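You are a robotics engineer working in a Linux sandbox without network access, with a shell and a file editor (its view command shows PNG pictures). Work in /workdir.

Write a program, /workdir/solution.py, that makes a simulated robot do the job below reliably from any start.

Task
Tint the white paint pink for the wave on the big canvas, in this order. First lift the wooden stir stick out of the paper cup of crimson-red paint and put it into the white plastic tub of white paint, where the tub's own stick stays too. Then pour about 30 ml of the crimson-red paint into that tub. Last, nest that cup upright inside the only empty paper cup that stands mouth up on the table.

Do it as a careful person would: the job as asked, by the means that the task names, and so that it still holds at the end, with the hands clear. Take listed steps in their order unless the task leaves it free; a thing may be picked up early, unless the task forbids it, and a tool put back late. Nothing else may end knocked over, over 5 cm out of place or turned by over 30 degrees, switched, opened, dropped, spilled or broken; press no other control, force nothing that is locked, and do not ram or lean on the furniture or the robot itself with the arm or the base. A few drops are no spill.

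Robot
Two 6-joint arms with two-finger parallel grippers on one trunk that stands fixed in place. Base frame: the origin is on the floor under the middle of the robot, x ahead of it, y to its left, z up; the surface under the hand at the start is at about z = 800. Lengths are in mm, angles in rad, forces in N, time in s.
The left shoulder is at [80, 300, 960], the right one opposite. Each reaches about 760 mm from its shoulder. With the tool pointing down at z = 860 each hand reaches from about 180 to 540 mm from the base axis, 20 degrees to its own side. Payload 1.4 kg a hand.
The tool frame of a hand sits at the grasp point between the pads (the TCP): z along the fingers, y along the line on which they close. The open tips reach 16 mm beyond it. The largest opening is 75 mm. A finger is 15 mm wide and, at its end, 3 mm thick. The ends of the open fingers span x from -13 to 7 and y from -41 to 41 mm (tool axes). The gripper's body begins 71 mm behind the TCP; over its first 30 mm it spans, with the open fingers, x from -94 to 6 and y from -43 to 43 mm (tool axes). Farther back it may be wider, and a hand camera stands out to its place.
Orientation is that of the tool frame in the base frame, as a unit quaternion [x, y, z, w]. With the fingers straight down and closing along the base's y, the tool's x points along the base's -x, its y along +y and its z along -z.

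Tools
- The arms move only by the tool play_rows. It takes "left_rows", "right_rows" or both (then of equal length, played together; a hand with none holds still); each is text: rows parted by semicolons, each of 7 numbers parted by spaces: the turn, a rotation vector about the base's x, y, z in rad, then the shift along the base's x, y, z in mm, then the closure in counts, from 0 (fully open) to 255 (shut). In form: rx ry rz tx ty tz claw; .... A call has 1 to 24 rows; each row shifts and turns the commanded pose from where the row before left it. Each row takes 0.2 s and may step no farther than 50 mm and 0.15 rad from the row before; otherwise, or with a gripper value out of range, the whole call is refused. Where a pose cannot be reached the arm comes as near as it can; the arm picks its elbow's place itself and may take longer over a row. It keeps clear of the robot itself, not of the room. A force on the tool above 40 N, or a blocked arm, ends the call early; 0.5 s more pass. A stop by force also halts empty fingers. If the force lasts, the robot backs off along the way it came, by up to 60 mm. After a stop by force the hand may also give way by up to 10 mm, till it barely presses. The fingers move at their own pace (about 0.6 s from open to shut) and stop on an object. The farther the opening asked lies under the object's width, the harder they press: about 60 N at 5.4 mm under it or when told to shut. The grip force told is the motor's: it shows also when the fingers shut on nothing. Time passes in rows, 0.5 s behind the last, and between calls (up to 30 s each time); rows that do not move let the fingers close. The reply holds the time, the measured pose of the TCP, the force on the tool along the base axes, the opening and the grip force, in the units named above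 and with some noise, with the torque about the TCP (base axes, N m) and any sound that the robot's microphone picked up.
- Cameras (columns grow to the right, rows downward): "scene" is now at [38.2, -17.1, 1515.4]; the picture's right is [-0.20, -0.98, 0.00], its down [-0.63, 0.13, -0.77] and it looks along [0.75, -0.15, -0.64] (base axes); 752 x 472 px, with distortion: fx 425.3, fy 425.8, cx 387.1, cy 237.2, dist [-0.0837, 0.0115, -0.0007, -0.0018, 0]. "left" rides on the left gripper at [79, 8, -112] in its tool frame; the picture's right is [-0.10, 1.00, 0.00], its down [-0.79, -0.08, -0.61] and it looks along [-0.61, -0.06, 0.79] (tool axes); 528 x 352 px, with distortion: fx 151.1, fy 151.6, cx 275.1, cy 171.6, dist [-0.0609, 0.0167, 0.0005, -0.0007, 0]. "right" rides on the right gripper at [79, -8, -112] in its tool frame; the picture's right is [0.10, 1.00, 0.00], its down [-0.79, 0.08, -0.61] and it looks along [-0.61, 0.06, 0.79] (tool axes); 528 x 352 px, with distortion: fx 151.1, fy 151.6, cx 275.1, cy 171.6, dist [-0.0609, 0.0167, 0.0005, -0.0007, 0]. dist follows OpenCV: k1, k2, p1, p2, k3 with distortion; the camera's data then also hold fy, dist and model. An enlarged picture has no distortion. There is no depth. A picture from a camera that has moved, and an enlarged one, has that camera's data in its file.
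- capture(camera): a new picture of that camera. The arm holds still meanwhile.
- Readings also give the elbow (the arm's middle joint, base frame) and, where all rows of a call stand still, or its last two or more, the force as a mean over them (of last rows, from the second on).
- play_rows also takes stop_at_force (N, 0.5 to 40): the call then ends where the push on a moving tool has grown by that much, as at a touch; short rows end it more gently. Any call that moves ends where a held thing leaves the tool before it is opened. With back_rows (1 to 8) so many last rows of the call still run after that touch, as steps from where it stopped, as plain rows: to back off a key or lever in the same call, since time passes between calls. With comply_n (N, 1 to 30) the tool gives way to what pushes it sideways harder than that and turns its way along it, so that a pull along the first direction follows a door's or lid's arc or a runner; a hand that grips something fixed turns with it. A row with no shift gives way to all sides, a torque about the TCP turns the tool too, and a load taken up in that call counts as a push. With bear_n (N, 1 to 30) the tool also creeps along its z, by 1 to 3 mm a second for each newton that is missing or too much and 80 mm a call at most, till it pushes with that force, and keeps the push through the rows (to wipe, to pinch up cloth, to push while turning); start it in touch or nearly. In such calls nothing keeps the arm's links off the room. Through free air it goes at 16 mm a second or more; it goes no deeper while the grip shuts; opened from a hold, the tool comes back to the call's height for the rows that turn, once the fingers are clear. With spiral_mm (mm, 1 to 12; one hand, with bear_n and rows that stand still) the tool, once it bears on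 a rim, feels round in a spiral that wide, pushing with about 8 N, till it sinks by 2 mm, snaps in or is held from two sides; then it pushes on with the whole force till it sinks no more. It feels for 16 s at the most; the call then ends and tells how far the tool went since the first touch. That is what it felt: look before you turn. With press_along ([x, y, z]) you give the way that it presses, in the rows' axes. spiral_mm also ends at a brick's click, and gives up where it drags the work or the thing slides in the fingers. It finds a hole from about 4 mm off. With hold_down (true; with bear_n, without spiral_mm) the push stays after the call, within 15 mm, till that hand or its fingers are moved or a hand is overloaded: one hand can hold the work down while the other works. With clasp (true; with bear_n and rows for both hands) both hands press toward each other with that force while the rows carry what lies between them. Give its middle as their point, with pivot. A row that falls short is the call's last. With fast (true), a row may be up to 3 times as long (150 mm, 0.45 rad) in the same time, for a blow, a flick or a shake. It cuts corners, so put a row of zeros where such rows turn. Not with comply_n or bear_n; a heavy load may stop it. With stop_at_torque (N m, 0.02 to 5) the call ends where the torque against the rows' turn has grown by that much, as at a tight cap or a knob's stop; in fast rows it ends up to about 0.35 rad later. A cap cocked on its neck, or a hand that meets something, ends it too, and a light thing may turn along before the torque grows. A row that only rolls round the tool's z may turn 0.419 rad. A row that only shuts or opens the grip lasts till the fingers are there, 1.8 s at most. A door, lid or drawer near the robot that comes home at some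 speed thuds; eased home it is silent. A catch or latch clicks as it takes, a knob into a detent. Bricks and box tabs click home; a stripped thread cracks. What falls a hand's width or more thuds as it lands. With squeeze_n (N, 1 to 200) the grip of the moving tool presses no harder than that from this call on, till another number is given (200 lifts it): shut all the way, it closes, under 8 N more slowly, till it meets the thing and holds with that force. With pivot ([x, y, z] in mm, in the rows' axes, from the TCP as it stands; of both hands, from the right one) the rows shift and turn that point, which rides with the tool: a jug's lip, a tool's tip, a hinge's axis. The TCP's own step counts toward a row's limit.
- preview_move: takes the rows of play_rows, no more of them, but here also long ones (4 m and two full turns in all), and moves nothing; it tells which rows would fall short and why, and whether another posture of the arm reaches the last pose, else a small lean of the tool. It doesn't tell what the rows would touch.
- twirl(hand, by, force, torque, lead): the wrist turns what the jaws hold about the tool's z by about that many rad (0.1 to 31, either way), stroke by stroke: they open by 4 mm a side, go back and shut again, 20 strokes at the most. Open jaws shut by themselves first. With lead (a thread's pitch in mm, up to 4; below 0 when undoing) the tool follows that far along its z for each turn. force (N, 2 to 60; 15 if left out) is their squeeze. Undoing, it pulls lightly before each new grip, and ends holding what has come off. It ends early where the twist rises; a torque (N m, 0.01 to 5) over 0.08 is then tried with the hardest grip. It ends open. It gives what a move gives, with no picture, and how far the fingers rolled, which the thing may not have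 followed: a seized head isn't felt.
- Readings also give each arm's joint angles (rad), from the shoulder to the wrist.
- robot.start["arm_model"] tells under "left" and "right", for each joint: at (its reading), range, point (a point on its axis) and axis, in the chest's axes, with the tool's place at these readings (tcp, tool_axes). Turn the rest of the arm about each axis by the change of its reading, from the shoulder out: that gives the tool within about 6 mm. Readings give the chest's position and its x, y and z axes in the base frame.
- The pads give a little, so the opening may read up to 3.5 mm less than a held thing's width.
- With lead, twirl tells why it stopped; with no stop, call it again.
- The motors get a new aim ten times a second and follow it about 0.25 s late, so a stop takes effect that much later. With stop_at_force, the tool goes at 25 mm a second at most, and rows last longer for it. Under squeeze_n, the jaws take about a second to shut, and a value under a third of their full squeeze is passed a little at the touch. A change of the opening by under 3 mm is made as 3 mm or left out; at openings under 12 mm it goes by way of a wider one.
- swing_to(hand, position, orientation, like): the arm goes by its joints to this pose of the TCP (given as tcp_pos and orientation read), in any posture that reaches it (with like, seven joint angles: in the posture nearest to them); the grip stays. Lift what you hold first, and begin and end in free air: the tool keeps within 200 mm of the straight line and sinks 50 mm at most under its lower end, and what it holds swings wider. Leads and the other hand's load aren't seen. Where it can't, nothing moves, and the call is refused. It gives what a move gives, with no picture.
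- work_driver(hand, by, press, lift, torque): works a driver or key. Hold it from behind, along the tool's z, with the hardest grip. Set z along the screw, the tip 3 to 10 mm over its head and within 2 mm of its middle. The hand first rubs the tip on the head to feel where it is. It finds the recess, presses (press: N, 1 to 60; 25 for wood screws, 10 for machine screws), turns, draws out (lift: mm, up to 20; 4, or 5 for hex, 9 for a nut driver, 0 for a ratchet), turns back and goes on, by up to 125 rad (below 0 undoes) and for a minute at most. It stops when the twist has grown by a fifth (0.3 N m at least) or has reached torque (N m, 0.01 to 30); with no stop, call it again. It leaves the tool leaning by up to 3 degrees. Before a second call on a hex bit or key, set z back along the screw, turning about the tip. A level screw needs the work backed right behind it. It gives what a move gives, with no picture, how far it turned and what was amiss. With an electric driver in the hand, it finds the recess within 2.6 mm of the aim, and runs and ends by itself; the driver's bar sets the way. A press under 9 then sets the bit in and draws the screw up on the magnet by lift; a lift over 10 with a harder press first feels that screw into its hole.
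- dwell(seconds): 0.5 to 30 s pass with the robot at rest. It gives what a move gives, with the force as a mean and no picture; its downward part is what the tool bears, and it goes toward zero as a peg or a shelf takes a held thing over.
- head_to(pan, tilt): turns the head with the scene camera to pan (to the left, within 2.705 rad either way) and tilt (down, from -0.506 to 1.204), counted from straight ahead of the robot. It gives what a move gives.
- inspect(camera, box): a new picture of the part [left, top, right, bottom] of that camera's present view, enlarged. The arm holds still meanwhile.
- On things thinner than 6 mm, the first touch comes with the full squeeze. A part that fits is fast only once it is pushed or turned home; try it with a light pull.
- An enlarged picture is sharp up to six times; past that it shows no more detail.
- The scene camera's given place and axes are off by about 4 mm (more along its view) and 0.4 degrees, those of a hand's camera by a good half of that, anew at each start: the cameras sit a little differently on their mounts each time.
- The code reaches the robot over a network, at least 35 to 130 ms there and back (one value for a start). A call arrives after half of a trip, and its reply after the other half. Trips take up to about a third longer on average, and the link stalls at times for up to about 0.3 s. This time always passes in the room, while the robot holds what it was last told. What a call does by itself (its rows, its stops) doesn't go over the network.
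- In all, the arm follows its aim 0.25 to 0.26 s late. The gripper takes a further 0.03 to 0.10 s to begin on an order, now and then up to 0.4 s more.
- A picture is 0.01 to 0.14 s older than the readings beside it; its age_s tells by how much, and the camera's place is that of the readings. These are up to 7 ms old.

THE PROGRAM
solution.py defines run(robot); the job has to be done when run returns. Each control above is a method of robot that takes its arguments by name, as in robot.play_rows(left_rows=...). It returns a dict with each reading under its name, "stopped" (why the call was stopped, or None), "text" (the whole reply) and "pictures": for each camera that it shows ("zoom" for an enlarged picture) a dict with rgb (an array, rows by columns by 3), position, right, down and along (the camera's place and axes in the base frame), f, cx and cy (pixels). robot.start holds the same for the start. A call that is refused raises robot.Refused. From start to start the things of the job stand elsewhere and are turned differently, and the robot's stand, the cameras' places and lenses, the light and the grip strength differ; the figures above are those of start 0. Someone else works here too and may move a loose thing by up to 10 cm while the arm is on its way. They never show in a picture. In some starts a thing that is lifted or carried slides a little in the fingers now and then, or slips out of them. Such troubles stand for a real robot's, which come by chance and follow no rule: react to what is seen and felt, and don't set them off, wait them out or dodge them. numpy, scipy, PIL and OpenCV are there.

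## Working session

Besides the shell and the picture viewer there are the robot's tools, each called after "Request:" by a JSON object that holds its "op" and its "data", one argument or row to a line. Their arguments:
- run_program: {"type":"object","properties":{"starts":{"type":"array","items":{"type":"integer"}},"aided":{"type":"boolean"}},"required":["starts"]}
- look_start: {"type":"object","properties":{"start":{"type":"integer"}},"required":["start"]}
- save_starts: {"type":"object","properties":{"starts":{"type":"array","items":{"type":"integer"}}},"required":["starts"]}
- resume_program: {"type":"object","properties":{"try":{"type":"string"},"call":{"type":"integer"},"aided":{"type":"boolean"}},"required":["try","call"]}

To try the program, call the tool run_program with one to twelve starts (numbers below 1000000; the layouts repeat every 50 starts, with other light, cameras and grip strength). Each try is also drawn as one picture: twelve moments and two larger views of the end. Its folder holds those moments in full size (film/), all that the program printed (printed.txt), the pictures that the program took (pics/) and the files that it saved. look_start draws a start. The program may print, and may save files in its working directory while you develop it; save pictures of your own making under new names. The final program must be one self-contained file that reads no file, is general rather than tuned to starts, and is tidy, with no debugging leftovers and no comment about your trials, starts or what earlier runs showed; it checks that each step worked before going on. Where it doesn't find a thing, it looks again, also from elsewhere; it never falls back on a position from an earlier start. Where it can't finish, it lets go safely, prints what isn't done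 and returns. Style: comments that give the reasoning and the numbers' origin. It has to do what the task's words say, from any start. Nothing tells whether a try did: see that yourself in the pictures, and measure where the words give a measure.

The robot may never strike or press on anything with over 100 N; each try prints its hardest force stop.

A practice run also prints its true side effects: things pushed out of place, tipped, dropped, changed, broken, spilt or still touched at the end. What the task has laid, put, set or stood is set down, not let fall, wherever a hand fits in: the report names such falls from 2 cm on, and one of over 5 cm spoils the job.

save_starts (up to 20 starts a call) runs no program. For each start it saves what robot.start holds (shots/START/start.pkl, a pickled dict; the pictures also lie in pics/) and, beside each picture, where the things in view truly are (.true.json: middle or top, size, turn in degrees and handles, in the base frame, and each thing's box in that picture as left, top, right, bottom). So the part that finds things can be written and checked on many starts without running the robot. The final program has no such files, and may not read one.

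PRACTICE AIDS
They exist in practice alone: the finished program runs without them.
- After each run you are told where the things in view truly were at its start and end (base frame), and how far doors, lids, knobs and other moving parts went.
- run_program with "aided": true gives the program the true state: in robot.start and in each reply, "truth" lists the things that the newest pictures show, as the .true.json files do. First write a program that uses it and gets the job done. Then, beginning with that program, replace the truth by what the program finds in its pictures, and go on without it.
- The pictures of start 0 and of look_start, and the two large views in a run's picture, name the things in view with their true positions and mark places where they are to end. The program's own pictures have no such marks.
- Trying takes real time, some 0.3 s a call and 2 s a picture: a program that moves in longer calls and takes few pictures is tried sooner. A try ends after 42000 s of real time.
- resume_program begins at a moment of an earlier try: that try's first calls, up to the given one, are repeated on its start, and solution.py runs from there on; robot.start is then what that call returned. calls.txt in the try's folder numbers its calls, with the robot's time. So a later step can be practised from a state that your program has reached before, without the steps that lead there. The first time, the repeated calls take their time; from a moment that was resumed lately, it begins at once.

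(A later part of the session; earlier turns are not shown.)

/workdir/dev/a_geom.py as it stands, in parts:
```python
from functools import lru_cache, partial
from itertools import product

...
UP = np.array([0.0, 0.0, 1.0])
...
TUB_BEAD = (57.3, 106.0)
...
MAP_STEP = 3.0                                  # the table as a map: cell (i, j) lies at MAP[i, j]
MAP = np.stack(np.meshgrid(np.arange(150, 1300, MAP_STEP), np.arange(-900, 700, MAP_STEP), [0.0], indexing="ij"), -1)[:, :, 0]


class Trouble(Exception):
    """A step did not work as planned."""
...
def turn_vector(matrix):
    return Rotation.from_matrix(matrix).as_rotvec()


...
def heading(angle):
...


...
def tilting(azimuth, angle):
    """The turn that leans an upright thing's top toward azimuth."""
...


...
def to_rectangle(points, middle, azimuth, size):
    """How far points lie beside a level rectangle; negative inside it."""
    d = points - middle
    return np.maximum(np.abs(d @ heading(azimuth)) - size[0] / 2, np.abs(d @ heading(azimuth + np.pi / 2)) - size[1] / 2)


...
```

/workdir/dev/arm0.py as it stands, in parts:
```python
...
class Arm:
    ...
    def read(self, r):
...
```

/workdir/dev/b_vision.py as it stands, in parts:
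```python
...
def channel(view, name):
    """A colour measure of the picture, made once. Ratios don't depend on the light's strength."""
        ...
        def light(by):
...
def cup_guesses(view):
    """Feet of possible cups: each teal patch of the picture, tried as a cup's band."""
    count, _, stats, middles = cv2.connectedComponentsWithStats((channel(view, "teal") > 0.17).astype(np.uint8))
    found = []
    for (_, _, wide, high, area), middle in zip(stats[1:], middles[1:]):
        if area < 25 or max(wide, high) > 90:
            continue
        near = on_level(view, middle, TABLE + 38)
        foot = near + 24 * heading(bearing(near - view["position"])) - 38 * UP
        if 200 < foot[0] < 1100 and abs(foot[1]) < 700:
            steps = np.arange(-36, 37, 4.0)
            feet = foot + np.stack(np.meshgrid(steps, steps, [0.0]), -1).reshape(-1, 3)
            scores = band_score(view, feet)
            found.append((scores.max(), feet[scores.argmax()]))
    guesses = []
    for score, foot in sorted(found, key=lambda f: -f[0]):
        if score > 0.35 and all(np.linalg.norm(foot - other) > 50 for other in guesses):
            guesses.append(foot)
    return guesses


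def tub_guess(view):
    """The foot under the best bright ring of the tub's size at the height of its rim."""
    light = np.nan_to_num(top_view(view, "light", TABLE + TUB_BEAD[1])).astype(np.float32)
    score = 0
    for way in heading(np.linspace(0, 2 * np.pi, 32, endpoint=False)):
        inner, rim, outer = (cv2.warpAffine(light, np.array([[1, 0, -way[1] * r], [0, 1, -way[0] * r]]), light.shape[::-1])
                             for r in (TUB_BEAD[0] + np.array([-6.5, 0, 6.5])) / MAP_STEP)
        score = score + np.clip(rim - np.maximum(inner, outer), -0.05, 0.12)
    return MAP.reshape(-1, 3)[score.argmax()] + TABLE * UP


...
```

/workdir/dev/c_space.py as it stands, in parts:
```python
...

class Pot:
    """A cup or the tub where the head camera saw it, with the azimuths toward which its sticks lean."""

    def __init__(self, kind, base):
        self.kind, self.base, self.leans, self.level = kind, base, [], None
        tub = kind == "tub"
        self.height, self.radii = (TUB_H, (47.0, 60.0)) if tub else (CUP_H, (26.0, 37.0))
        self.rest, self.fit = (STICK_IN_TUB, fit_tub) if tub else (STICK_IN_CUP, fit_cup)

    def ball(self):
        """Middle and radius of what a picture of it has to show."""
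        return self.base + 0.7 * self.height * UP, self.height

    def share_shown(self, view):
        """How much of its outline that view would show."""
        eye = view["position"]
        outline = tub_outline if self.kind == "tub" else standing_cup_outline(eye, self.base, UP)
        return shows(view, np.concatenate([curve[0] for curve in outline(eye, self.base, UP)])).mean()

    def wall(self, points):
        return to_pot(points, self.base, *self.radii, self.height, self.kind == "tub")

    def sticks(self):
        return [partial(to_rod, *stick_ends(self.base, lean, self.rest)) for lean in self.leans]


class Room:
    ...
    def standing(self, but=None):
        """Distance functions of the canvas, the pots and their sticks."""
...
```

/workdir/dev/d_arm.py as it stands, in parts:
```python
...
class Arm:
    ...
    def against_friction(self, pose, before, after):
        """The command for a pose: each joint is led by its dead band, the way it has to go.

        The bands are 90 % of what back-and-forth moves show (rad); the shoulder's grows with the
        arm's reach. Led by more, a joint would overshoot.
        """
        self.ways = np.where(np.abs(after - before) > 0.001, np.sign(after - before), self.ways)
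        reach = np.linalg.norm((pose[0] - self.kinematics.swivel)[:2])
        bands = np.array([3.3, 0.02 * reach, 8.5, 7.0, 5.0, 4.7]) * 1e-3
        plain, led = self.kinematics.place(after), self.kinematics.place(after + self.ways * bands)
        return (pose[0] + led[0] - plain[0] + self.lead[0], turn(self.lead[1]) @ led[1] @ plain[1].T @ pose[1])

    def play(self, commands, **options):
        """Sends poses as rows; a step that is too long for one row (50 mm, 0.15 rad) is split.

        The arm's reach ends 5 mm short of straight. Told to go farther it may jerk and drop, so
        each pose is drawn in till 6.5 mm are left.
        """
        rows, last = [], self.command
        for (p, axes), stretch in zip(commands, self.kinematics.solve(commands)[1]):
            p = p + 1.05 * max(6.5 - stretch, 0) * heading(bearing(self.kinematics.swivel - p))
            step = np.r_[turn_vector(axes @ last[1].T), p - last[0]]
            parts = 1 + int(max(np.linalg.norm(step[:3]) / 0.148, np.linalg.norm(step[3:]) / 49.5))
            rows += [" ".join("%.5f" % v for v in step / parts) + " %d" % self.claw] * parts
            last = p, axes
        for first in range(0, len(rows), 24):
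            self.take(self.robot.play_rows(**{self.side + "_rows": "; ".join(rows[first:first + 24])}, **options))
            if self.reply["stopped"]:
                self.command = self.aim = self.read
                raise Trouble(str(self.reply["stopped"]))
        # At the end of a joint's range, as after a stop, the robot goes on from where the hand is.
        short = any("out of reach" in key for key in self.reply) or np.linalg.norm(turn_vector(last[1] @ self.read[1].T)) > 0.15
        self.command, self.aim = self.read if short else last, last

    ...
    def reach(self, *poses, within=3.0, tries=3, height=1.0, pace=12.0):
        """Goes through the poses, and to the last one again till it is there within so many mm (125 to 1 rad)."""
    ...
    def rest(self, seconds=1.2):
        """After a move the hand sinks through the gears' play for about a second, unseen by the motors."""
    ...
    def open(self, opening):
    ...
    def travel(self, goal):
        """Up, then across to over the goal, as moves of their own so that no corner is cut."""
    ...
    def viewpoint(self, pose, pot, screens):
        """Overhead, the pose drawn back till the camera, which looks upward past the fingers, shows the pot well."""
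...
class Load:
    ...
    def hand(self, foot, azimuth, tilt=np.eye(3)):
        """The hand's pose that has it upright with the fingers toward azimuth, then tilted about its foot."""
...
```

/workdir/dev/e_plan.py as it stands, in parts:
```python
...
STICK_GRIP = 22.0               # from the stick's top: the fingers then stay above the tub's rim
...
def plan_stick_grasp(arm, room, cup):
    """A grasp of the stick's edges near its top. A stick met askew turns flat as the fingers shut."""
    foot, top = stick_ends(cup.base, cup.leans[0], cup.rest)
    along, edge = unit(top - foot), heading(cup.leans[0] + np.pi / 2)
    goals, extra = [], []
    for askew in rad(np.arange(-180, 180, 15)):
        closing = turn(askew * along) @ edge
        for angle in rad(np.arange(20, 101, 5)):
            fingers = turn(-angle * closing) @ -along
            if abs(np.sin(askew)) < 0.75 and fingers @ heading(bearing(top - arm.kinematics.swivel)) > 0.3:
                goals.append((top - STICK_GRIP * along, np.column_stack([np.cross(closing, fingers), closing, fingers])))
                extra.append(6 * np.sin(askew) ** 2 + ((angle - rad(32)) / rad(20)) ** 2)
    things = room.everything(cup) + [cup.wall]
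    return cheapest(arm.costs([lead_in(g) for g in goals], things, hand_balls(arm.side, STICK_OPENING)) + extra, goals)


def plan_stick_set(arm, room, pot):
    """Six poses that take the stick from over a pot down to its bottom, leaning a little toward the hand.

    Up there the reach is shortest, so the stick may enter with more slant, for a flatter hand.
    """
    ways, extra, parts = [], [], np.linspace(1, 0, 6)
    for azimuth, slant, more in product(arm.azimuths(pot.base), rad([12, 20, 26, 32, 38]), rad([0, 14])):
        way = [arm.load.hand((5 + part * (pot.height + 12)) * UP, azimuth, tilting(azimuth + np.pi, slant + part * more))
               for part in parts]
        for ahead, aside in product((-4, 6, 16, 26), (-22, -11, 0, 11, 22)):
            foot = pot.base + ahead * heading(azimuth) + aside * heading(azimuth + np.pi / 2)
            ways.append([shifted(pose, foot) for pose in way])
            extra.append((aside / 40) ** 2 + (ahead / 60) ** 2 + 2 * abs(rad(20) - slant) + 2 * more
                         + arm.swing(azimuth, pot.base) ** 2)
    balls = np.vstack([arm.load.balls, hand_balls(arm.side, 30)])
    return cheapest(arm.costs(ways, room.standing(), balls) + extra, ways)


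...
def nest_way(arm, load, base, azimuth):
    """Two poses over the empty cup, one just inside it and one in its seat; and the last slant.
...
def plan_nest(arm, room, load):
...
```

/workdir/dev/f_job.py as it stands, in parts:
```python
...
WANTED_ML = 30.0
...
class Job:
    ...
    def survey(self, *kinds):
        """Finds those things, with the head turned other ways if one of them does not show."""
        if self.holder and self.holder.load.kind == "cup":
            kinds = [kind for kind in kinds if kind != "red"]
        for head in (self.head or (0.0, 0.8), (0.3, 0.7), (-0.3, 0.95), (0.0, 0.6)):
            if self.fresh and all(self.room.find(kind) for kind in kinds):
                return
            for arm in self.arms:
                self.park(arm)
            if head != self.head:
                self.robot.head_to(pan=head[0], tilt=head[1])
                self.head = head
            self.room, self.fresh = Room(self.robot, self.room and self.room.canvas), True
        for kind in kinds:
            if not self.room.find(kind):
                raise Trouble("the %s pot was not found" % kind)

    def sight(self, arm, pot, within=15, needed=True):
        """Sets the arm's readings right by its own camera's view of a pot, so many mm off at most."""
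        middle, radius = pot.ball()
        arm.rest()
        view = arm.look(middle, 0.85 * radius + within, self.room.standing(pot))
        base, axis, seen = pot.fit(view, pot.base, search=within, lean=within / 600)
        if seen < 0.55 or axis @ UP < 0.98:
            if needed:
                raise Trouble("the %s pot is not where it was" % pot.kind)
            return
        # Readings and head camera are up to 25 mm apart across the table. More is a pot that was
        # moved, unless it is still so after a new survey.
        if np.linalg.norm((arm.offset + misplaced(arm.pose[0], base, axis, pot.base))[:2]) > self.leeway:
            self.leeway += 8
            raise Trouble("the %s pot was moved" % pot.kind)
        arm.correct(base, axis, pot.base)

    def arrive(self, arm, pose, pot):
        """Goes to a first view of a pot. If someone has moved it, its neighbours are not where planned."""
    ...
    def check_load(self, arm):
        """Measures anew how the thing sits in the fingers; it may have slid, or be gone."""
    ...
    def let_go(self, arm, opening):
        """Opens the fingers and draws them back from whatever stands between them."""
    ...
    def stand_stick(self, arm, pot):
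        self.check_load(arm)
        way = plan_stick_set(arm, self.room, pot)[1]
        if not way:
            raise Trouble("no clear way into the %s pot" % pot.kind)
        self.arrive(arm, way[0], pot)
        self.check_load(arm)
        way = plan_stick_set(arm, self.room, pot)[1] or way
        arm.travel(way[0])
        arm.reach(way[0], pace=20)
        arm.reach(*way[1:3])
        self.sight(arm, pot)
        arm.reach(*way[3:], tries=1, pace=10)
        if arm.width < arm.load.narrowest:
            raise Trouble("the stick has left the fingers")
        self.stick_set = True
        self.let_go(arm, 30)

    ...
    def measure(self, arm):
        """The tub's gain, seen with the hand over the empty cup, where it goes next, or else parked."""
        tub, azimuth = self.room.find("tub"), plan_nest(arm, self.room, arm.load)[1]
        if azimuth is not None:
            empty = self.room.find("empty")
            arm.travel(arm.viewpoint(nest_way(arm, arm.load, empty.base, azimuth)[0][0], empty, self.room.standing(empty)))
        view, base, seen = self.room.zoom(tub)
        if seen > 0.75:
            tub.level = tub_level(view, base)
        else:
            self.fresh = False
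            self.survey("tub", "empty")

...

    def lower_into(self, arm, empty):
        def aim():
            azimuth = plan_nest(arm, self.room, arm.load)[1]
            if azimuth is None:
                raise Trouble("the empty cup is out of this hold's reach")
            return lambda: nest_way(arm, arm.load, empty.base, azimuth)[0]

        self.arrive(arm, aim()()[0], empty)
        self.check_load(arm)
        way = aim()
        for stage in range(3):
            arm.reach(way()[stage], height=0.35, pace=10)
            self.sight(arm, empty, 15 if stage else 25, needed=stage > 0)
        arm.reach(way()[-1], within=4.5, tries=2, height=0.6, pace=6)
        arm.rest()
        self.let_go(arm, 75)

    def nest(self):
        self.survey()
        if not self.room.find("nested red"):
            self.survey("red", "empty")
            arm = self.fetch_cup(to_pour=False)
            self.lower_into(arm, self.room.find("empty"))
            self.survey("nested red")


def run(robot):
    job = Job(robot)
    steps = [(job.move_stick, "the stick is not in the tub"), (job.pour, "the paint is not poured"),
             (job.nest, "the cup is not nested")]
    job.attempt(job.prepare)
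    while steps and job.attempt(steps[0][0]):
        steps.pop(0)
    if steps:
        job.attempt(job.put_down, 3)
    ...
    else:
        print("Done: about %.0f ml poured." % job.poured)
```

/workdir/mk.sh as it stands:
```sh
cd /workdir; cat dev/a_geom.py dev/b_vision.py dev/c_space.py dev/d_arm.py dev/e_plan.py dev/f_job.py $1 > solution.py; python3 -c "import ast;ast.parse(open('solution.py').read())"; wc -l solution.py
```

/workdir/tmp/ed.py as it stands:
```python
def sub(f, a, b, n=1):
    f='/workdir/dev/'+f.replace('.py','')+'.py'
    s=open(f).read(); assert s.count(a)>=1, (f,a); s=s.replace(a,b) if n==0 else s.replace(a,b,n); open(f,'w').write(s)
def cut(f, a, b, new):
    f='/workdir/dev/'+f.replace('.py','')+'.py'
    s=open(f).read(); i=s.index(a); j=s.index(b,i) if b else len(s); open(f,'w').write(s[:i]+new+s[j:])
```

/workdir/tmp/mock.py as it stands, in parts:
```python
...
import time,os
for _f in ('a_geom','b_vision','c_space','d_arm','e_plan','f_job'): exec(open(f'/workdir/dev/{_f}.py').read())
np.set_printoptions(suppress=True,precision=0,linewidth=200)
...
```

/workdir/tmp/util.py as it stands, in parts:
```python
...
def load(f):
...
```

```bash
cd /workdir/tmp; cat > e59.py <<'EOF'
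from ed import *
sub('a_geom','from functools import lru_cache, partial\n','''"""Tints the white paint pink: the stick into the tub, 30 ml of red after it, the cup into the empty one.

The head camera finds the things. The arms' readings are several mm and degrees off, so near each
thing the hand's own camera sets them right. The pour is metered by the paint's rise in the tub.
Lengths are in mm and angles in rad; a pose is a pair of a position and a matrix of axes.
"""
from functools import lru_cache, partial
''')
sub('a_geom','''MAP = np.stack(np.meshgrid(np.arange(150, 1300, MAP_STEP), np.arange(-900, 700, MAP_STEP), [0.0], indexing="ij"), -1)[:, :, 0]
''','''MAP = np.stack(np.broadcast_arrays(np.arange(150, 1300, MAP_STEP)[:, None], np.arange(-900, 700, MAP_STEP), 0.0), -1)
''')
sub('a_geom','''    d = points - middle
    return np.maximum(np.abs(d @ heading(azimuth)) - size[0] / 2, np.abs(d @ heading(azimuth + np.pi / 2)) - size[1] / 2)
''','''    along, across = ((points - middle) @ heading(azimuth + more) for more in (0, np.pi / 2))
    return np.maximum(np.abs(along) - size[0] / 2, np.abs(across) - size[1] / 2)
''')
sub('b_vision','''        inner, rim, outer = (cv2.warpAffine(light, np.array([[1, 0, -way[1] * r], [0, 1, -way[0] * r]]), light.shape[::-1])
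                             for r in (TUB_BEAD[0] + np.array([-6.5, 0, 6.5])) / MAP_STEP)
''','''        inner, rim, outer = (cv2.warpAffine(light, np.c_[np.eye(2), -r * way[1::-1]], light.shape[::-1])
                             for r in (TUB_BEAD[0] + np.array([-6.5, 0, 6.5])) / MAP_STEP)
''')
sub('b_vision','    count, _, stats, middles = cv2.connectedComponentsWithStats((channel(view, "teal") > 0.17).astype(np.uint8))',
 '    stats, middles = cv2.connectedComponentsWithStats((channel(view, "teal") > 0.17).astype(np.uint8))[2:]')
sub('d_arm','''        short = any("out of reach" in key for key in self.reply) or np.linalg.norm(turn_vector(last[1] @ self.read[1].T)) > 0.15
''','''        askew = np.linalg.norm(turn_vector(last[1] @ self.read[1].T))
        short = askew > 0.15 or any("out of reach" in key for key in self.reply)
''')
sub('d_arm','''        The bands are 90 % of what back-and-forth moves show (rad); the shoulder's grows with the
        arm's reach. Led by more, a joint would overshoot.
''','''        The numbers are 90 % of what a joint lags behind its aim (rad); the shoulder's lag grows with
        the arm's reach. Led by more, a joint would overshoot.
''')
sub('e_plan','''                goals.append((top - STICK_GRIP * along, np.column_stack([np.cross(closing, fingers), closing, fingers])))
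''','''                axes = np.column_stack([np.cross(closing, fingers), closing, fingers])
                goals.append((top - STICK_GRIP * along, axes))
''')
sub('e_plan','''    ways, extra, parts = [], [], np.linspace(1, 0, 6)
''','''    ways, extra, top = [], [], pot.height + 12
''')
sub('e_plan','''        way = [arm.load.hand((5 + part * (pot.height + 12)) * UP, azimuth, tilting(azimuth + np.pi, slant + part * more))
               for part in parts]
''','''        way = [arm.load.hand((5 + part * top) * UP, azimuth, tilting(azimuth + np.pi, slant + part * more))
               for part in np.linspace(1, 0, 6)]
''')
sub('f_job','''            arm.travel(arm.viewpoint(nest_way(arm, arm.load, empty.base, azimuth)[0][0], empty, self.room.standing(empty)))
''','''            first = nest_way(arm, arm.load, empty.base, azimuth)[0][0]
            arm.travel(arm.viewpoint(first, empty, self.room.standing(empty)))
''')
# plain names in the messages
sub('c_space','class Pot:\n','''def named(kind):
    return "the tub" if kind == "tub" else "the %s cup" % kind


class Pot:
''')
sub('c_space','Trouble("the %s pot was moved" % pot.kind)','Trouble(named(pot.kind) + " was moved")')
sub('f_job','Trouble("the %s pot was moved" % pot.kind)','Trouble(named(pot.kind) + " was moved")')
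sub('f_job','Trouble("the %s pot was not found" % kind)','Trouble(named(kind) + " was not found")')
sub('f_job','Trouble("the %s pot is not where it was" % pot.kind)','Trouble(named(pot.kind) + " is not where it was")')
sub('f_job','Trouble("no clear way into the %s pot" % pot.kind)','Trouble("no clear way into " + named(pot.kind))')
cut('f_job','    def lower_into(','    def nest(','''    def lower_into(self, arm, empty):
        def azimuth():
            best = plan_nest(arm, self.room, arm.load)[1]
            if best is None:
                raise Trouble("the empty cup is out of this hold's reach")
            return best

        self.arrive(arm, nest_way(arm, arm.load, empty.base, azimuth())[0][0], empty)
        self.check_load(arm)
        # Each sight shifts the reach's end a little, so the way is worked out anew after it.
        way = partial(nest_way, arm, arm.load, empty.base, azimuth())
        for stage in range(3):
            arm.reach(way()[0][stage], height=0.35, pace=10)
            self.sight(arm, empty, 15 if stage else 25, needed=stage > 0)
        arm.reach(way()[0][-1], within=4.5, tries=2, height=0.6, pace=6)
        arm.rest()
        self.let_go(arm, 75)

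''')
sub('f_job','''    else:
        print("Done: about''','''    elif job.poured > 1.4 * WANTED_ML:
        print("Not done as asked: about %.0f ml were poured." % job.poured)
    else:
        print("Done: about''')
EOF
python3 e59.py; cd ..; awk 'length>120{print FILENAME":"FNR": "$0}' dev/[a-f]_*.py; export OMP_NUM_THREADS=1 OPENBLAS_NUM_THREADS=1; python3 - <<'EOF'
import sys; sys.path.insert(0,'tmp')
from util import *
def mod(d):
    g={}
    for f in ('a_geom','b_vision'): exec(open(f'{d}/{f}.py').read(),g)
    return g
a,b=mod('dev_bak5'),mod('dev'); f=sorted(glob.glob('runs/049_start63/pics/*scene.png'))[1]
print(np.array_equal(a['MAP'],b['MAP']))
for g in (a,b): v=load(f); print(g['tub_guess'](v),g['find_canvas'](v),len(g['cup_guesses'](v)))
EOF
python3 tmp/mock.py 2 38; sh mk.sh dev/z_dbg.py
```

```text
True
[ 510. -138.  800.] (array([ 834., -450.,    0.]), np.float64(0.0)) 5
[ 510. -138.  800.] (array([ 834., -450.,    0.]), np.float64(0.0)) 5
2 stick l az-32 p20; set az-67 p35; cup r az-18 p19; pour az14 as80 m18; nest az20 p16 h29 sl3 21s
38 stick l az-32 p25; set az-60 p40; cup l az-12 p19; pour az-40 as80 m18; nest az-13 p7 h39 sl12 15s
1721 solution.py
```

Request:
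{"op": "run_program", "data": {
  "starts": [72,73,74,75,76,77,78,80,81,82,84,85]
}}

```text
start 72: the program ran to its end; ended at 213 s after 163 calls; force stops 0; side effects: none; picture: runs/052_start72/film.png
truly, at the start (base frame, mm): magenta stir stick middle [625.0, -12.0, 867.0], turned 148.0 degrees; white paint tub middle [460.0, -85.0, 854.0], turned 90.0 degrees; magenta paint cup middle [643.0, -23.0, 839.0], turned 90.0 degrees; empty paper cup middle [740.0, 143.0, 839.0], turned -22.0 degrees; white stir stick middle [457.0, -76.0, 861.0], turned 109.0 degrees; airbrush middle [472.0, 92.0, 808.0], turned 179.0 degrees; airbrush trigger middle [462.0, 65.0, 811.0], slid to -0.0 (shut 0.0, open 3.0); upturned paper cup middle [604.0, -128.0, 839.0], turned -50.0 degrees; blue stir stick middle [708.0, 32.0, 867.0], turned -173.0 degrees; large wet canvas middle [800.0, -400.0, 893.0], turned 90.0 degrees; blue paint cup middle [729.0, 34.0, 839.0], turned 90.0 degrees; upturned paper cup middle [604.0, -672.0, 839.0], turned -50.0 degrees
truly, at the end (base frame, mm): magenta stir stick middle [439.0, -77.0, 864.0], turned 103.0 degrees; white paint tub middle [460.0, -85.0, 854.0], turned 90.0 degrees; magenta paint cup middle [741.0, 142.0, 869.0], turned 90.0 degrees; empty paper cup middle [741.0, 142.0, 839.0], turned -18.0 degrees; upturned paper cup middle [604.0, -672.0, 839.0], turned -50.0 degrees; white stir stick middle [458.0, -76.0, 862.0], turned 108.0 degrees; airbrush middle [472.0, 92.0, 808.0], turned 179.0 degrees
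truly, parts that move: airbrush trigger slides from 0 (shut) to 3 (open) mm: -0 at the start, -0 to -0 on the way, -0 at the end
Done: about 33 ml poured.
shut l 14.5 [603.    3.1 906.9] az-30 p25
release stick [443.5 -99.4 806. ] tilt 12.0
shut l 58.7 [644.9 -20.9 863.8] az-14 p24
meter: paint 86 poured 0 tilt 64.7 (nom 64.4) true None 0 0 2 3 4 4 7 12 15 16 18 21 23 25 25 25 28 32
poured 33.0
release cup [743.2 144.3 832.6] tilt 0.5

start 73: the program ran to its end; ended at 205 s after 163 calls; force stops 0; side effects: none; picture: runs/052_start73/film.png
truly, at the start (base frame, mm): magenta stir stick middle [575.0, -62.0, 867.0], turned 148.0 degrees; white paint tub middle [410.0, -135.0, 854.0], turned 90.0 degrees; magenta paint cup middle [593.0, -73.0, 839.0], turned 90.0 degrees; empty paper cup middle [694.0, 92.0, 839.0], turned 9.0 degrees; white stir stick middle [407.0, -126.0, 861.0], turned 109.0 degrees; upturned paper cup middle [554.0, -178.0, 839.0], turned -50.0 degrees; airbrush middle [422.0, 42.0, 808.0], turned 179.0 degrees; airbrush trigger middle [412.0, 15.0, 811.0], slid to -0.0 (shut 0.0, open 3.0); large wet canvas middle [750.0, -450.0, 893.0], turned 90.0 degrees; blue stir stick middle [658.0, -18.0, 867.0], turned -173.0 degrees; blue paint cup middle [679.0, -16.0, 839.0], turned 90.0 degrees; upturned paper cup middle [554.0, -722.0, 839.0], turned -50.0 degrees
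truly, at the end (base frame, mm): magenta stir stick middle [411.0, -120.0, 869.0], turned 140.0 degrees; white paint tub middle [410.0, -135.0, 854.0], turned 90.0 degrees; magenta paint cup middle [693.0, 92.0, 868.0], turned 86.0 degrees; empty paper cup middle [693.0, 91.0, 839.0], turned 9.0 degrees; white stir stick middle [405.0, -127.0, 862.0], turned 109.0 degrees; upturned paper cup middle [554.0, -178.0, 839.0], turned -50.0 degrees; upturned paper cup middle [554.0, -722.0, 839.0], turned -50.0 degrees
truly, parts that move: airbrush trigger slides from 0 (shut) to 3 (open) mm: -0 at the start, -0 to -0 on the way, -0 at the end
Done: about 32 ml poured.
shut l 14.5 [558.5 -37.8 905.8] az-28 p26
release stick [ 442.8 -138.5  808.3] tilt 12.3
shut l 59.2 [600.5 -68.  865.2] az-7 p28
meter: paint 97 poured 0 tilt 62.7 (nom 61.4) true None 1 0 -1 -3 -2 0 4 6 10 13 17 20 22 22 24 24 27
poured 32.2
release cup [699.9  95.6 830.1] tilt 0.7

start 74: the program ran to its end; ended at 211 s after 167 calls; force stops 0; side effects: none; picture: runs/052_start74/film.png
truly, at the start (base frame, mm): magenta stir stick middle [675.0, -62.0, 867.0], turned 148.0 degrees; white paint tub middle [510.0, -135.0, 854.0], turned 90.0 degrees; magenta paint cup middle [693.0, -73.0, 839.0], turned 90.0 degrees; empty paper cup middle [725.0, 94.0, 839.0], turned -93.0 degrees; white stir stick middle [507.0, -126.0, 861.0], turned 109.0 degrees; upturned paper cup middle [654.0, -178.0, 839.0], turned -50.0 degrees; airbrush middle [522.0, 42.0, 808.0], turned 179.0 degrees; airbrush trigger middle [512.0, 15.0, 811.0], slid to -0.0 (shut 0.0, open 3.0)
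truly, at the end (base frame, mm): magenta stir stick middle [510.0, -123.0, 868.0], turned 145.0 degrees; white paint tub middle [510.0, -135.0, 854.0], turned 90.0 degrees; magenta paint cup middle [726.0, 96.0, 868.0], turned 90.0 degrees; empty paper cup middle [726.0, 96.0, 839.0], turned -95.0 degrees; white stir stick middle [505.0, -127.0, 861.0], turned 108.0 degrees
truly, parts that move: airbrush trigger slides from 0 (shut) to 3 (open) mm: -0 at the start, -0 to -0 on the way, -0 at the end
Done: about 31 ml poured.
shut l 14.6 [668.4 -49.5 904.7] az-34 p26
release stick [ 552.9 -146.7  808.4] tilt 12.5
shut l 59.2 [708.  -77.9 870.2] az-12 p19
meter: paint 94 poured 0 tilt 63.6 (nom 62.2) true None -1 1 0 -1 1 2 2 2 4 7 11 15 18 19 21 21 23 25 25 27 29
poured 30.5
release cup [744.6  93.  832.4] tilt 0.5

start 75: the program ran to its end; ended at 201 s after 158 calls; force stops 0; side effects: none; picture: runs/052_start75/film.png
truly, at the start (base frame, mm): magenta stir stick middle [575.0, -62.0, 867.0], turned 148.0 degrees; white paint tub middle [410.0, -135.0, 854.0], turned 90.0 degrees; magenta paint cup middle [593.0, -73.0, 839.0], turned 90.0 degrees; empty paper cup middle [663.0, 80.0, 839.0], turned 17.0 degrees; white stir stick middle [407.0, -126.0, 861.0], turned 109.0 degrees; upturned paper cup middle [554.0, -178.0, 839.0], turned -50.0 degrees; airbrush middle [422.0, 42.0, 808.0], turned 179.0 degrees; airbrush trigger middle [412.0, 15.0, 811.0], slid to -0.0 (shut 0.0, open 3.0); large wet canvas middle [750.0, -450.0, 893.0], turned 90.0 degrees; blue stir stick middle [658.0, -18.0, 867.0], turned -173.0 degrees; blue paint cup middle [679.0, -16.0, 839.0], turned 90.0 degrees; upturned paper cup middle [554.0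, -722.0, 839.0], turned -50.0 degrees
truly, at the end (base frame, mm): magenta stir stick middle [389.0, -127.0, 864.0], turned 101.0 degrees; white paint tub middle [410.0, -135.0, 854.0], turned 90.0 degrees; magenta paint cup middle [662.0, 79.0, 868.0], turned 66.0 degrees; empty paper cup middle [662.0, 79.0, 839.0], turned 18.0 degrees; white stir stick middle [409.0, -126.0, 862.0], turned 107.0 degrees; upturned paper cup middle [554.0, -178.0, 839.0], turned -50.0 degrees; upturned paper cup middle [554.0, -722.0, 839.0], turned -50.0 degrees
truly, parts that move: airbrush trigger slides from 0 (shut) to 3 (open) mm: -0 at the start, -0 to -0 on the way, -0 at the end
Done: about 28 ml poured.
shut l 14.4 [550.9 -45.4 907.2] az-28 p25
release stick [ 389.1 -147.7  808. ] tilt 12.2
shut l 60.7 [591.7 -73.6 864.7] az-11 p28
meter: paint 100 poured 0 tilt 61.7 (nom 60.5) true None 2 0 -1 1 1 2 4 5 7 10 12 14 16 21 21 27
poured 28.1
release cup [660.5  79.7 830.2] tilt 0.4

start 76: the program ran to its end; ended at 227 s after 170 calls; force stops 0; side effects: none; picture: runs/052_start76/film.png
truly, at the start (base frame, mm): magenta stir stick middle [625.0, -62.0, 867.0], turned 148.0 degrees; white paint tub middle [460.0, -135.0, 854.0], turned 90.0 degrees; magenta paint cup middle [643.0, -73.0, 839.0], turned 90.0 degrees; empty paper cup middle [619.0, 58.0, 839.0], turned 90.0 degrees; white stir stick middle [457.0, -126.0, 861.0], turned 109.0 degrees; upturned paper cup middle [604.0, -178.0, 839.0], turned -50.0 degrees; airbrush middle [472.0, 42.0, 808.0], turned 179.0 degrees; airbrush trigger middle [462.0, 15.0, 811.0], slid to -0.0 (shut 0.0, open 3.0); blue stir stick middle [708.0, -18.0, 867.0], turned -173.0 degrees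; large wet canvas middle [800.0, -450.0, 893.0], turned 90.0 degrees; blue paint cup middle [729.0, -16.0, 839.0], turned 90.0 degrees
truly, at the end (base frame, mm): magenta stir stick middle [469.0, -115.0, 865.0], turned 130.0 degrees; white paint tub middle [460.0, -135.0, 854.0], turned 90.0 degrees; magenta paint cup middle [620.0, 58.0, 869.0], turned 134.0 degrees; empty paper cup middle [620.0, 58.0, 839.0], turned 89.0 degrees; white stir stick middle [457.0, -127.0, 861.0], turned 109.0 degrees; upturned paper cup middle [604.0, -178.0, 839.0], turned -50.0 degrees
truly, parts that move: airbrush trigger slides from 0 (shut) to 3 (open) mm: -0 at the start, -0 to -0 on the way, -0 at the end
Done: about 33 ml poured.
shut l 14.7 [617.5 -48.  904.7] az-32 p25
release stick [ 502.  -131.9  806.5] tilt 12.6
shut r 58.6 [658.3 -74.4 864.2] az-15 p24
meter: paint 96 poured 0 tilt 60.5 (nom 61.5) true None 0 0 1 1 3 5 6 15 16 15 17 23 24 24 27 31
poured 33.0
release cup [635.9  54.2 831.4] tilt 0.5

start 77: the program did not end by itself; ended at 54 s after 42 calls; force stops 0; side effects: magenta stick is still touched; picture: runs/052_start77/film.png
truly, at the start (base frame, mm): magenta stir stick middle [625.0, -12.0, 867.0], turned 148.0 degrees; white paint tub middle [460.0, -85.0, 854.0], turned 90.0 degrees; magenta paint cup middle [643.0, -23.0, 839.0], turned 90.0 degrees; empty paper cup middle [663.0, 179.0, 839.0], turned -93.0 degrees; white stir stick middle [457.0, -76.0, 861.0], turned 109.0 degrees; airbrush middle [472.0, 92.0, 808.0], turned 179.0 degrees; airbrush trigger middle [462.0, 65.0, 811.0], slid to -0.0 (shut 0.0, open 3.0); upturned paper cup middle [604.0, -128.0, 839.0], turned -50.0 degrees; blue stir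 stick middle [708.0, 32.0, 867.0], turned -173.0 degrees; large wet canvas middle [800.0, -400.0, 893.0], turned 90.0 degrees; upturned paper cup middle [604.0, -672.0, 839.0], turned -50.0 degrees; blue paint cup middle [729.0, 34.0, 839.0], turned 90.0 degrees
truly, at the end (base frame, mm): magenta stir stick middle [433.0, 0.0, 1021.0], turned 123.0 degrees; white paint tub middle [460.0, -85.0, 854.0], turned 90.0 degrees; magenta paint cup middle [643.0, -23.0, 839.0], turned 90.0 degrees; empty paper cup middle [663.0, 179.0, 839.0], turned -93.0 degrees; white stir stick middle [457.0, -76.0, 861.0], turned 109.0 degrees; airbrush trigger middle [462.0, 65.0, 811.0], slid to -0.0 (shut 0.0, open 3.0); airbrush middle [472.0, 92.0, 808.0], turned 179.0 degrees; upturned paper cup middle [604.0, -128.0, 839.0], turned -50.0 degrees; blue stir stick middle [708.0, 33.0, 867.0], turned -174.0 degrees; blue paint cup middle [729.0, 34.0, 839.0], turned 90.0 degrees; upturned paper cup middle [604.0, -672.0, 839.0], turned -50.0 degrees
truly, parts that move: airbrush trigger slides from 0 (shut) to 3 (open) mm: -0 at the start, -0 to -0 on the way, -0 at the end

start 78: the program did not end by itself; ended at 53 s after 44 calls; force stops 0; side effects: magenta stick is still touched; picture: runs/052_start78/film.png
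truly, at the start (base frame, mm): magenta stir stick middle [625.0, -12.0, 867.0], turned 148.0 degrees; white paint tub middle [460.0, -85.0, 854.0], turned 90.0 degrees; magenta paint cup middle [643.0, -23.0, 839.0], turned 90.0 degrees; empty paper cup middle [709.0, 141.0, 839.0], turned 4.0 degrees; white stir stick middle [457.0, -76.0, 861.0], turned 109.0 degrees; airbrush middle [472.0, 92.0, 808.0], turned 179.0 degrees; airbrush trigger middle [462.0, 65.0, 811.0], slid to -0.0 (shut 0.0, open 3.0); upturned paper cup middle [604.0, -128.0, 839.0], turned -50.0 degrees; blue stir stick middle [708.0, 32.0, 867.0], turned -173.0 degrees; large wet canvas middle [800.0, -400.0, 893.0], turned 90.0 degrees; blue paint cup middle [729.0, 34.0, 839.0], turned 90.0 degrees; upturned paper cup middle [604.0, -672.0, 839.0], turned -50.0 degrees
truly, at the end (base frame, mm): magenta stir stick middle [437.0, 2.0, 1017.0], turned 131.0 degrees; white paint tub middle [460.0, -85.0, 854.0], turned 90.0 degrees; magenta paint cup middle [643.0, -23.0, 839.0], turned 91.0 degrees; empty paper cup middle [709.0, 141.0, 839.0], turned 4.0 degrees; white stir stick middle [457.0, -76.0, 861.0], turned 109.0 degrees; airbrush trigger middle [462.0, 65.0, 811.0], slid to -0.0 (shut 0.0, open 3.0); airbrush middle [472.0, 92.0, 808.0], turned 179.0 degrees; upturned paper cup middle [604.0, -128.0, 839.0], turned -50.0 degrees; blue stir stick middle [708.0, 33.0, 867.0], turned -174.0 degrees; blue paint cup middle [729.0, 34.0, 839.0], turned 90.0 degrees; upturned paper cup middle [604.0, -672.0, 839.0], turned -50.0 degrees
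truly, parts that move: airbrush trigger slides from 0 (shut) to 3 (open) mm: -0 at the start, -0 to -0 on the way, -0 at the end

start 80: the program ran to its end; ended at 211 s after 171 calls; force stops 0; side effects: none; picture: runs/052_start80/film.png
truly, at the start (base frame, mm): magenta stir stick middle [625.0, -12.0, 867.0], turned 148.0 degrees; white paint tub middle [460.0, -85.0, 854.0], turned 90.0 degrees; magenta paint cup middle [643.0, -23.0, 839.0], turned 90.0 degrees; empty paper cup middle [621.0, 126.0, 839.0], turned 174.0 degrees; white stir stick middle [457.0, -76.0, 861.0], turned 109.0 degrees; airbrush middle [472.0, 92.0, 808.0], turned 179.0 degrees; airbrush trigger middle [462.0, 65.0, 811.0], slid to -0.0 (shut 0.0, open 3.0); upturned paper cup middle [604.0, -128.0, 839.0], turned -50.0 degrees; blue stir stick middle [708.0, 32.0, 867.0], turned -173.0 degrees; large wet canvas middle [800.0, -400.0, 893.0], turned 90.0 degrees; upturned paper cup middle [604.0, -672.0, 839.0], turned -50.0 degrees; blue paint cup middle [729.0, 34.0, 839.0], turned 90.0 degrees
truly, at the end (base frame, mm): magenta stir stick middle [469.0, -65.0, 865.0], turned 130.0 degrees; white paint tub middle [460.0, -85.0, 854.0], turned 90.0 degrees; magenta paint cup middle [621.0, 126.0, 868.0], turned 73.0 degrees; empty paper cup middle [621.0, 126.0, 839.0], turned 175.0 degrees; white stir stick middle [456.0, -77.0, 861.0], turned 109.0 degrees; upturned paper cup middle [604.0, -672.0, 839.0], turned -50.0 degrees; airbrush middle [472.0, 92.0, 808.0], turned 179.0 degrees; airbrush trigger middle [462.0, 65.0, 811.0], slid to -0.0 (shut 0.0, open 3.0)
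truly, parts that move: airbrush trigger slides from 0 (shut) to 3 (open) mm: -0 at the start, -0 to -0 on the way, -0 at the end
Done: about 31 ml poured.
shut l 14.6 [600.7   2.8 905.3] az-30 p25
release stick [488.3 -84.1 811. ] tilt 12.9
shut l 57.3 [643.2 -23.1 863.8] az-8 p28
meter: paint 94 poured 0 tilt 63.6 (nom 62.2) true None 1 0 0 1 1 2 4 6 8 12 15 17 19 21 21 23 23 26 27
poured 30.5
release cup [620.6 126.2 830.9] tilt 0.2

start 81: the program ran to its end; ended at 209 s after 164 calls; force stops 0; side effects: none; picture: runs/052_start81/film.png
truly, at the start (base frame, mm): magenta stir stick middle [625.0, -12.0, 867.0], turned 148.0 degrees; white paint tub middle [460.0, -85.0, 854.0], turned 90.0 degrees; magenta paint cup middle [643.0, -23.0, 839.0], turned 90.0 degrees; empty paper cup middle [628.0, 113.0, 839.0], turned -91.0 degrees; white stir stick middle [457.0, -76.0, 861.0], turned 109.0 degrees; airbrush middle [472.0, 92.0, 808.0], turned 179.0 degrees; airbrush trigger middle [462.0, 65.0, 811.0], slid to -0.0 (shut 0.0, open 3.0); upturned paper cup middle [604.0, -128.0, 839.0], turned -50.0 degrees; blue stir stick middle [708.0, 32.0, 867.0], turned -173.0 degrees; large wet canvas middle [800.0, -400.0, 893.0], turned 90.0 degrees; upturned paper cup middle [604.0, -672.0, 839.0], turned -50.0 degrees; blue paint cup middle [729.0, 34.0, 839.0], turned 90.0 degrees
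truly, at the end (base frame, mm): magenta stir stick middle [444.0, -80.0, 863.0], turned 109.0 degrees; white paint tub middle [460.0, -85.0, 854.0], turned 90.0 degrees; magenta paint cup middle [627.0, 111.0, 869.0], turned 83.0 degrees; empty paper cup middle [627.0, 111.0, 839.0], turned -89.0 degrees; white stir stick middle [458.0, -76.0, 861.0], turned 109.0 degrees; upturned paper cup middle [604.0, -672.0, 839.0], turned -50.0 degrees; airbrush middle [472.0, 92.0, 808.0], turned 179.0 degrees; airbrush trigger middle [462.0, 65.0, 811.0], slid to -0.0 (shut 0.0, open 3.0)
truly, parts that move: airbrush trigger slides from 0 (shut) to 3 (open) mm: -0 at the start, -0 to -0 on the way, -0 at the end
Done: about 32 ml poured.
shut l 14.7 [602.    1.9 908.6] az-30 p24
release stick [ 443.  -103.3  808.6] tilt 12.2
shut l 57.9 [644.6 -21.3 862.5] az-5 p28
meter: paint 84 poured 0 tilt 65.1 (nom 64.9) true None 0 -1 0 -1 1 2 5 7 10 13 17 19 21 21 23 25 27 29
poured 32.2
release cup [626.9 107.7 832.7] tilt 0.5

start 82: the program did not end by itself; ended at 54 s after 43 calls; force stops 0; side effects: magenta stick is still touched; picture: runs/052_start82/film.png
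truly, at the start (base frame, mm): magenta stir stick middle [575.0, -62.0, 867.0], turned 148.0 degrees; white paint tub middle [410.0, -135.0, 854.0], turned 90.0 degrees; magenta paint cup middle [593.0, -73.0, 839.0], turned 90.0 degrees; empty paper cup middle [710.0, 87.0, 839.0], turned 128.0 degrees; white stir stick middle [407.0, -126.0, 861.0], turned 109.0 degrees; upturned paper cup middle [554.0, -178.0, 839.0], turned -50.0 degrees; airbrush middle [422.0, 42.0, 808.0], turned 179.0 degrees; airbrush trigger middle [412.0, 15.0, 811.0], slid to -0.0 (shut 0.0, open 3.0); blue stir stick middle [658.0, -18.0, 867.0], turned -173.0 degrees; large wet canvas middle [750.0, -450.0, 893.0], turned 90.0 degrees; blue paint cup middle [679.0, -16.0, 839.0], turned 90.0 degrees
truly, at the end (base frame, mm): magenta stir stick middle [385.0, -43.0, 1022.0], turned 128.0 degrees; white paint tub middle [410.0, -135.0, 854.0], turned 90.0 degrees; magenta paint cup middle [593.0, -73.0, 839.0], turned 90.0 degrees; empty paper cup middle [710.0, 87.0, 839.0], turned 128.0 degrees; white stir stick middle [407.0, -126.0, 861.0], turned 109.0 degrees; airbrush trigger middle [412.0, 15.0, 811.0], slid to -0.0 (shut 0.0, open 3.0); airbrush middle [422.0, 42.0, 808.0], turned 179.0 degrees; upturned paper cup middle [554.0, -178.0, 839.0], turned -50.0 degrees; blue stir stick middle [657.0, -16.0, 866.0], turned -175.0 degrees; blue paint cup middle [679.0, -16.0, 839.0], turned 90.0 degrees; upturned paper cup middle [554.0, -722.0, 839.0], turned -50.0 degrees
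truly, parts that move: airbrush trigger slides from 0 (shut) to 3 (open) mm: -0 at the start, -0 to -0 on the way, -0 at the end

start 84: the program ran to its end; ended at 209 s after 176 calls; force stops 0; side effects: none; picture: runs/052_start84/film.png
truly, at the start (base frame, mm): magenta stir stick middle [625.0, -12.0, 867.0], turned 148.0 degrees; white paint tub middle [460.0, -85.0, 854.0], turned 90.0 degrees; magenta paint cup middle [643.0, -23.0, 839.0], turned 90.0 degrees; empty paper cup middle [699.0, 190.0, 839.0], turned -176.0 degrees; white stir stick middle [457.0, -76.0, 861.0], turned 109.0 degrees; airbrush middle [472.0, 92.0, 808.0], turned 179.0 degrees; airbrush trigger middle [462.0, 65.0, 811.0], slid to -0.0 (shut 0.0, open 3.0); upturned paper cup middle [604.0, -128.0, 839.0], turned -50.0 degrees; blue stir stick middle [708.0, 32.0, 867.0], turned -173.0 degrees; large wet canvas middle [800.0, -400.0, 893.0], turned 90.0 degrees; blue paint cup middle [729.0, 34.0, 839.0], turned 90.0 degrees; upturned paper cup middle [604.0, -672.0, 839.0], turned -50.0 degrees
truly, at the end (base frame, mm): magenta stir stick middle [446.0, -81.0, 863.0], turned 111.0 degrees; white paint tub middle [460.0, -85.0, 854.0], turned 90.0 degrees; magenta paint cup middle [699.0, 192.0, 868.0], turned 107.0 degrees; empty paper cup middle [699.0, 192.0, 839.0], turned 179.0 degrees; upturned paper cup middle [604.0, -672.0, 839.0], turned -50.0 degrees; white stir stick middle [460.0, -75.0, 861.0], turned 111.0 degrees; airbrush middle [472.0, 92.0, 808.0], turned 179.0 degrees
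truly, parts that move: airbrush trigger slides from 0 (shut) to 3 (open) mm: -0 at the start, -0 to -0 on the way, -0 at the end
Done: about 33 ml poured.
shut l 14.6 [597.1   3.5 908.4] az-28 p24
release stick [ 444.3 -110.4  806.4] tilt 20.1
shut l 60.2 [638.6 -23.1 863.7] az-8 p28
meter: paint 103 poured 0 tilt 58.3 (nom 59.6) true None 1 0 0 1 4 5 6 10 13 16 19 21 22 23 25 27 29
poured 33.0
release cup [696.  189.1 836.2] tilt 0.7

start 85: the program ran to its end; ended at 228 s after 172 calls; force stops 0; side effects: none; picture: runs/052_start85/film.png
truly, at the start (base frame, mm): magenta stir stick middle [675.0, -62.0, 867.0], turned 148.0 degrees; white paint tub middle [510.0, -135.0, 854.0], turned 90.0 degrees; magenta paint cup middle [693.0, -73.0, 839.0], turned 90.0 degrees; empty paper cup middle [698.0, 91.0, 839.0], turned 116.0 degrees; white stir stick middle [507.0, -126.0, 861.0], turned 109.0 degrees; upturned paper cup middle [654.0, -178.0, 839.0], turned -50.0 degrees; airbrush middle [522.0, 42.0, 808.0], turned 179.0 degrees; airbrush trigger middle [512.0, 15.0, 811.0], slid to -0.0 (shut 0.0, open 3.0)
truly, at the end (base frame, mm): magenta stir stick middle [496.0, -130.0, 862.0], turned 112.0 degrees; white paint tub middle [510.0, -135.0, 854.0], turned 90.0 degrees; magenta paint cup middle [697.0, 91.0, 868.0], turned 141.0 degrees; empty paper cup middle [697.0, 91.0, 839.0], turned 111.0 degrees; white stir stick middle [508.0, -126.0, 862.0], turned 109.0 degrees
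truly, parts that move: airbrush trigger slides from 0 (shut) to 3 (open) mm: -0 at the start, -0 to -0 on the way, -0 at the end
Done: about 29 ml poured.
shut l 14.8 [658.4 -43.2 908.5] az-32 p20
release stick [ 505.  -157.6  807.8] tilt 20.2
shut r 59.3 [698.8 -70.3 868.6] az-13 p19
meter: paint 98 poured 0 tilt 61.0 (nom 61.0) true None 0 0 0 0 1 1 4 7 10 12 16 19 21 24 25 27 27 28 29
poured 28.9
release cup [709.4  97.3 828.2] tilt 5.2
```

```bash
cd /workdir; ls runs | tail -15; for s in 77 78 82; do echo == $s; ls runs/052_start$s; tail -5 runs/052_start$s/log.txt; tail -5 runs/052_start$s/printed.txt; tail -3 runs/052_start$s/calls.txt; done; free -m; nproc
```

```text
051_start55
051_start64
051_start70
052_start72
052_start73
052_start74
052_start75
052_start76
052_start77
052_start78
052_start80
052_start81
052_start82
052_start84
052_start85
== 77
calls.txt
film
film.png
joints.txt
log.txt
pics
printed.txt
solution.py
 42    weak fit_stick 0.77
 42    weak fit_stick 0.76
 42    weak fit_stick 0.71
 42    weak fit_stick 0.73
 42   load stick [ 47.2  -2.7 121.9] [  0.5 -64.4] w 14.7
40 53.6 s dwell
41 53.8 s inspect
42 54.0 s inspect
== 78
calls.txt
film
film.png
joints.txt
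log.txt
pics
printed.txt
solution.py
 44    weak fit_stick 0.77
 44    weak fit_stick 0.7
 44    weak fit_stick 0.75
 44    weak fit_stick 0.62
 44   load stick [ 70.    0.7 113.7] [ -0.1 -52.3] w 14.6
42 52.6 s dwell
43 52.6 s inspect
44 52.9 s inspect
== 82
calls.txt
film
film.png
joints.txt
log.txt
pics
printed.txt
solution.py
 43    weak fit_stick 0.64
 43    weak fit_stick 0.76
 43    weak fit_stick 0.61
 43    weak fit_stick 0.59
 43   load stick [ 61.2  -2.  121.6] [ -0.1 -56.4] w 14.5
41 53.3 s dwell
42 53.4 s inspect
43 53.6 s inspect
               total        used        free      shared  buff/cache   available
Mem:            3984         274        3788          13          89        3709
Swap:              0           0           0
2
```

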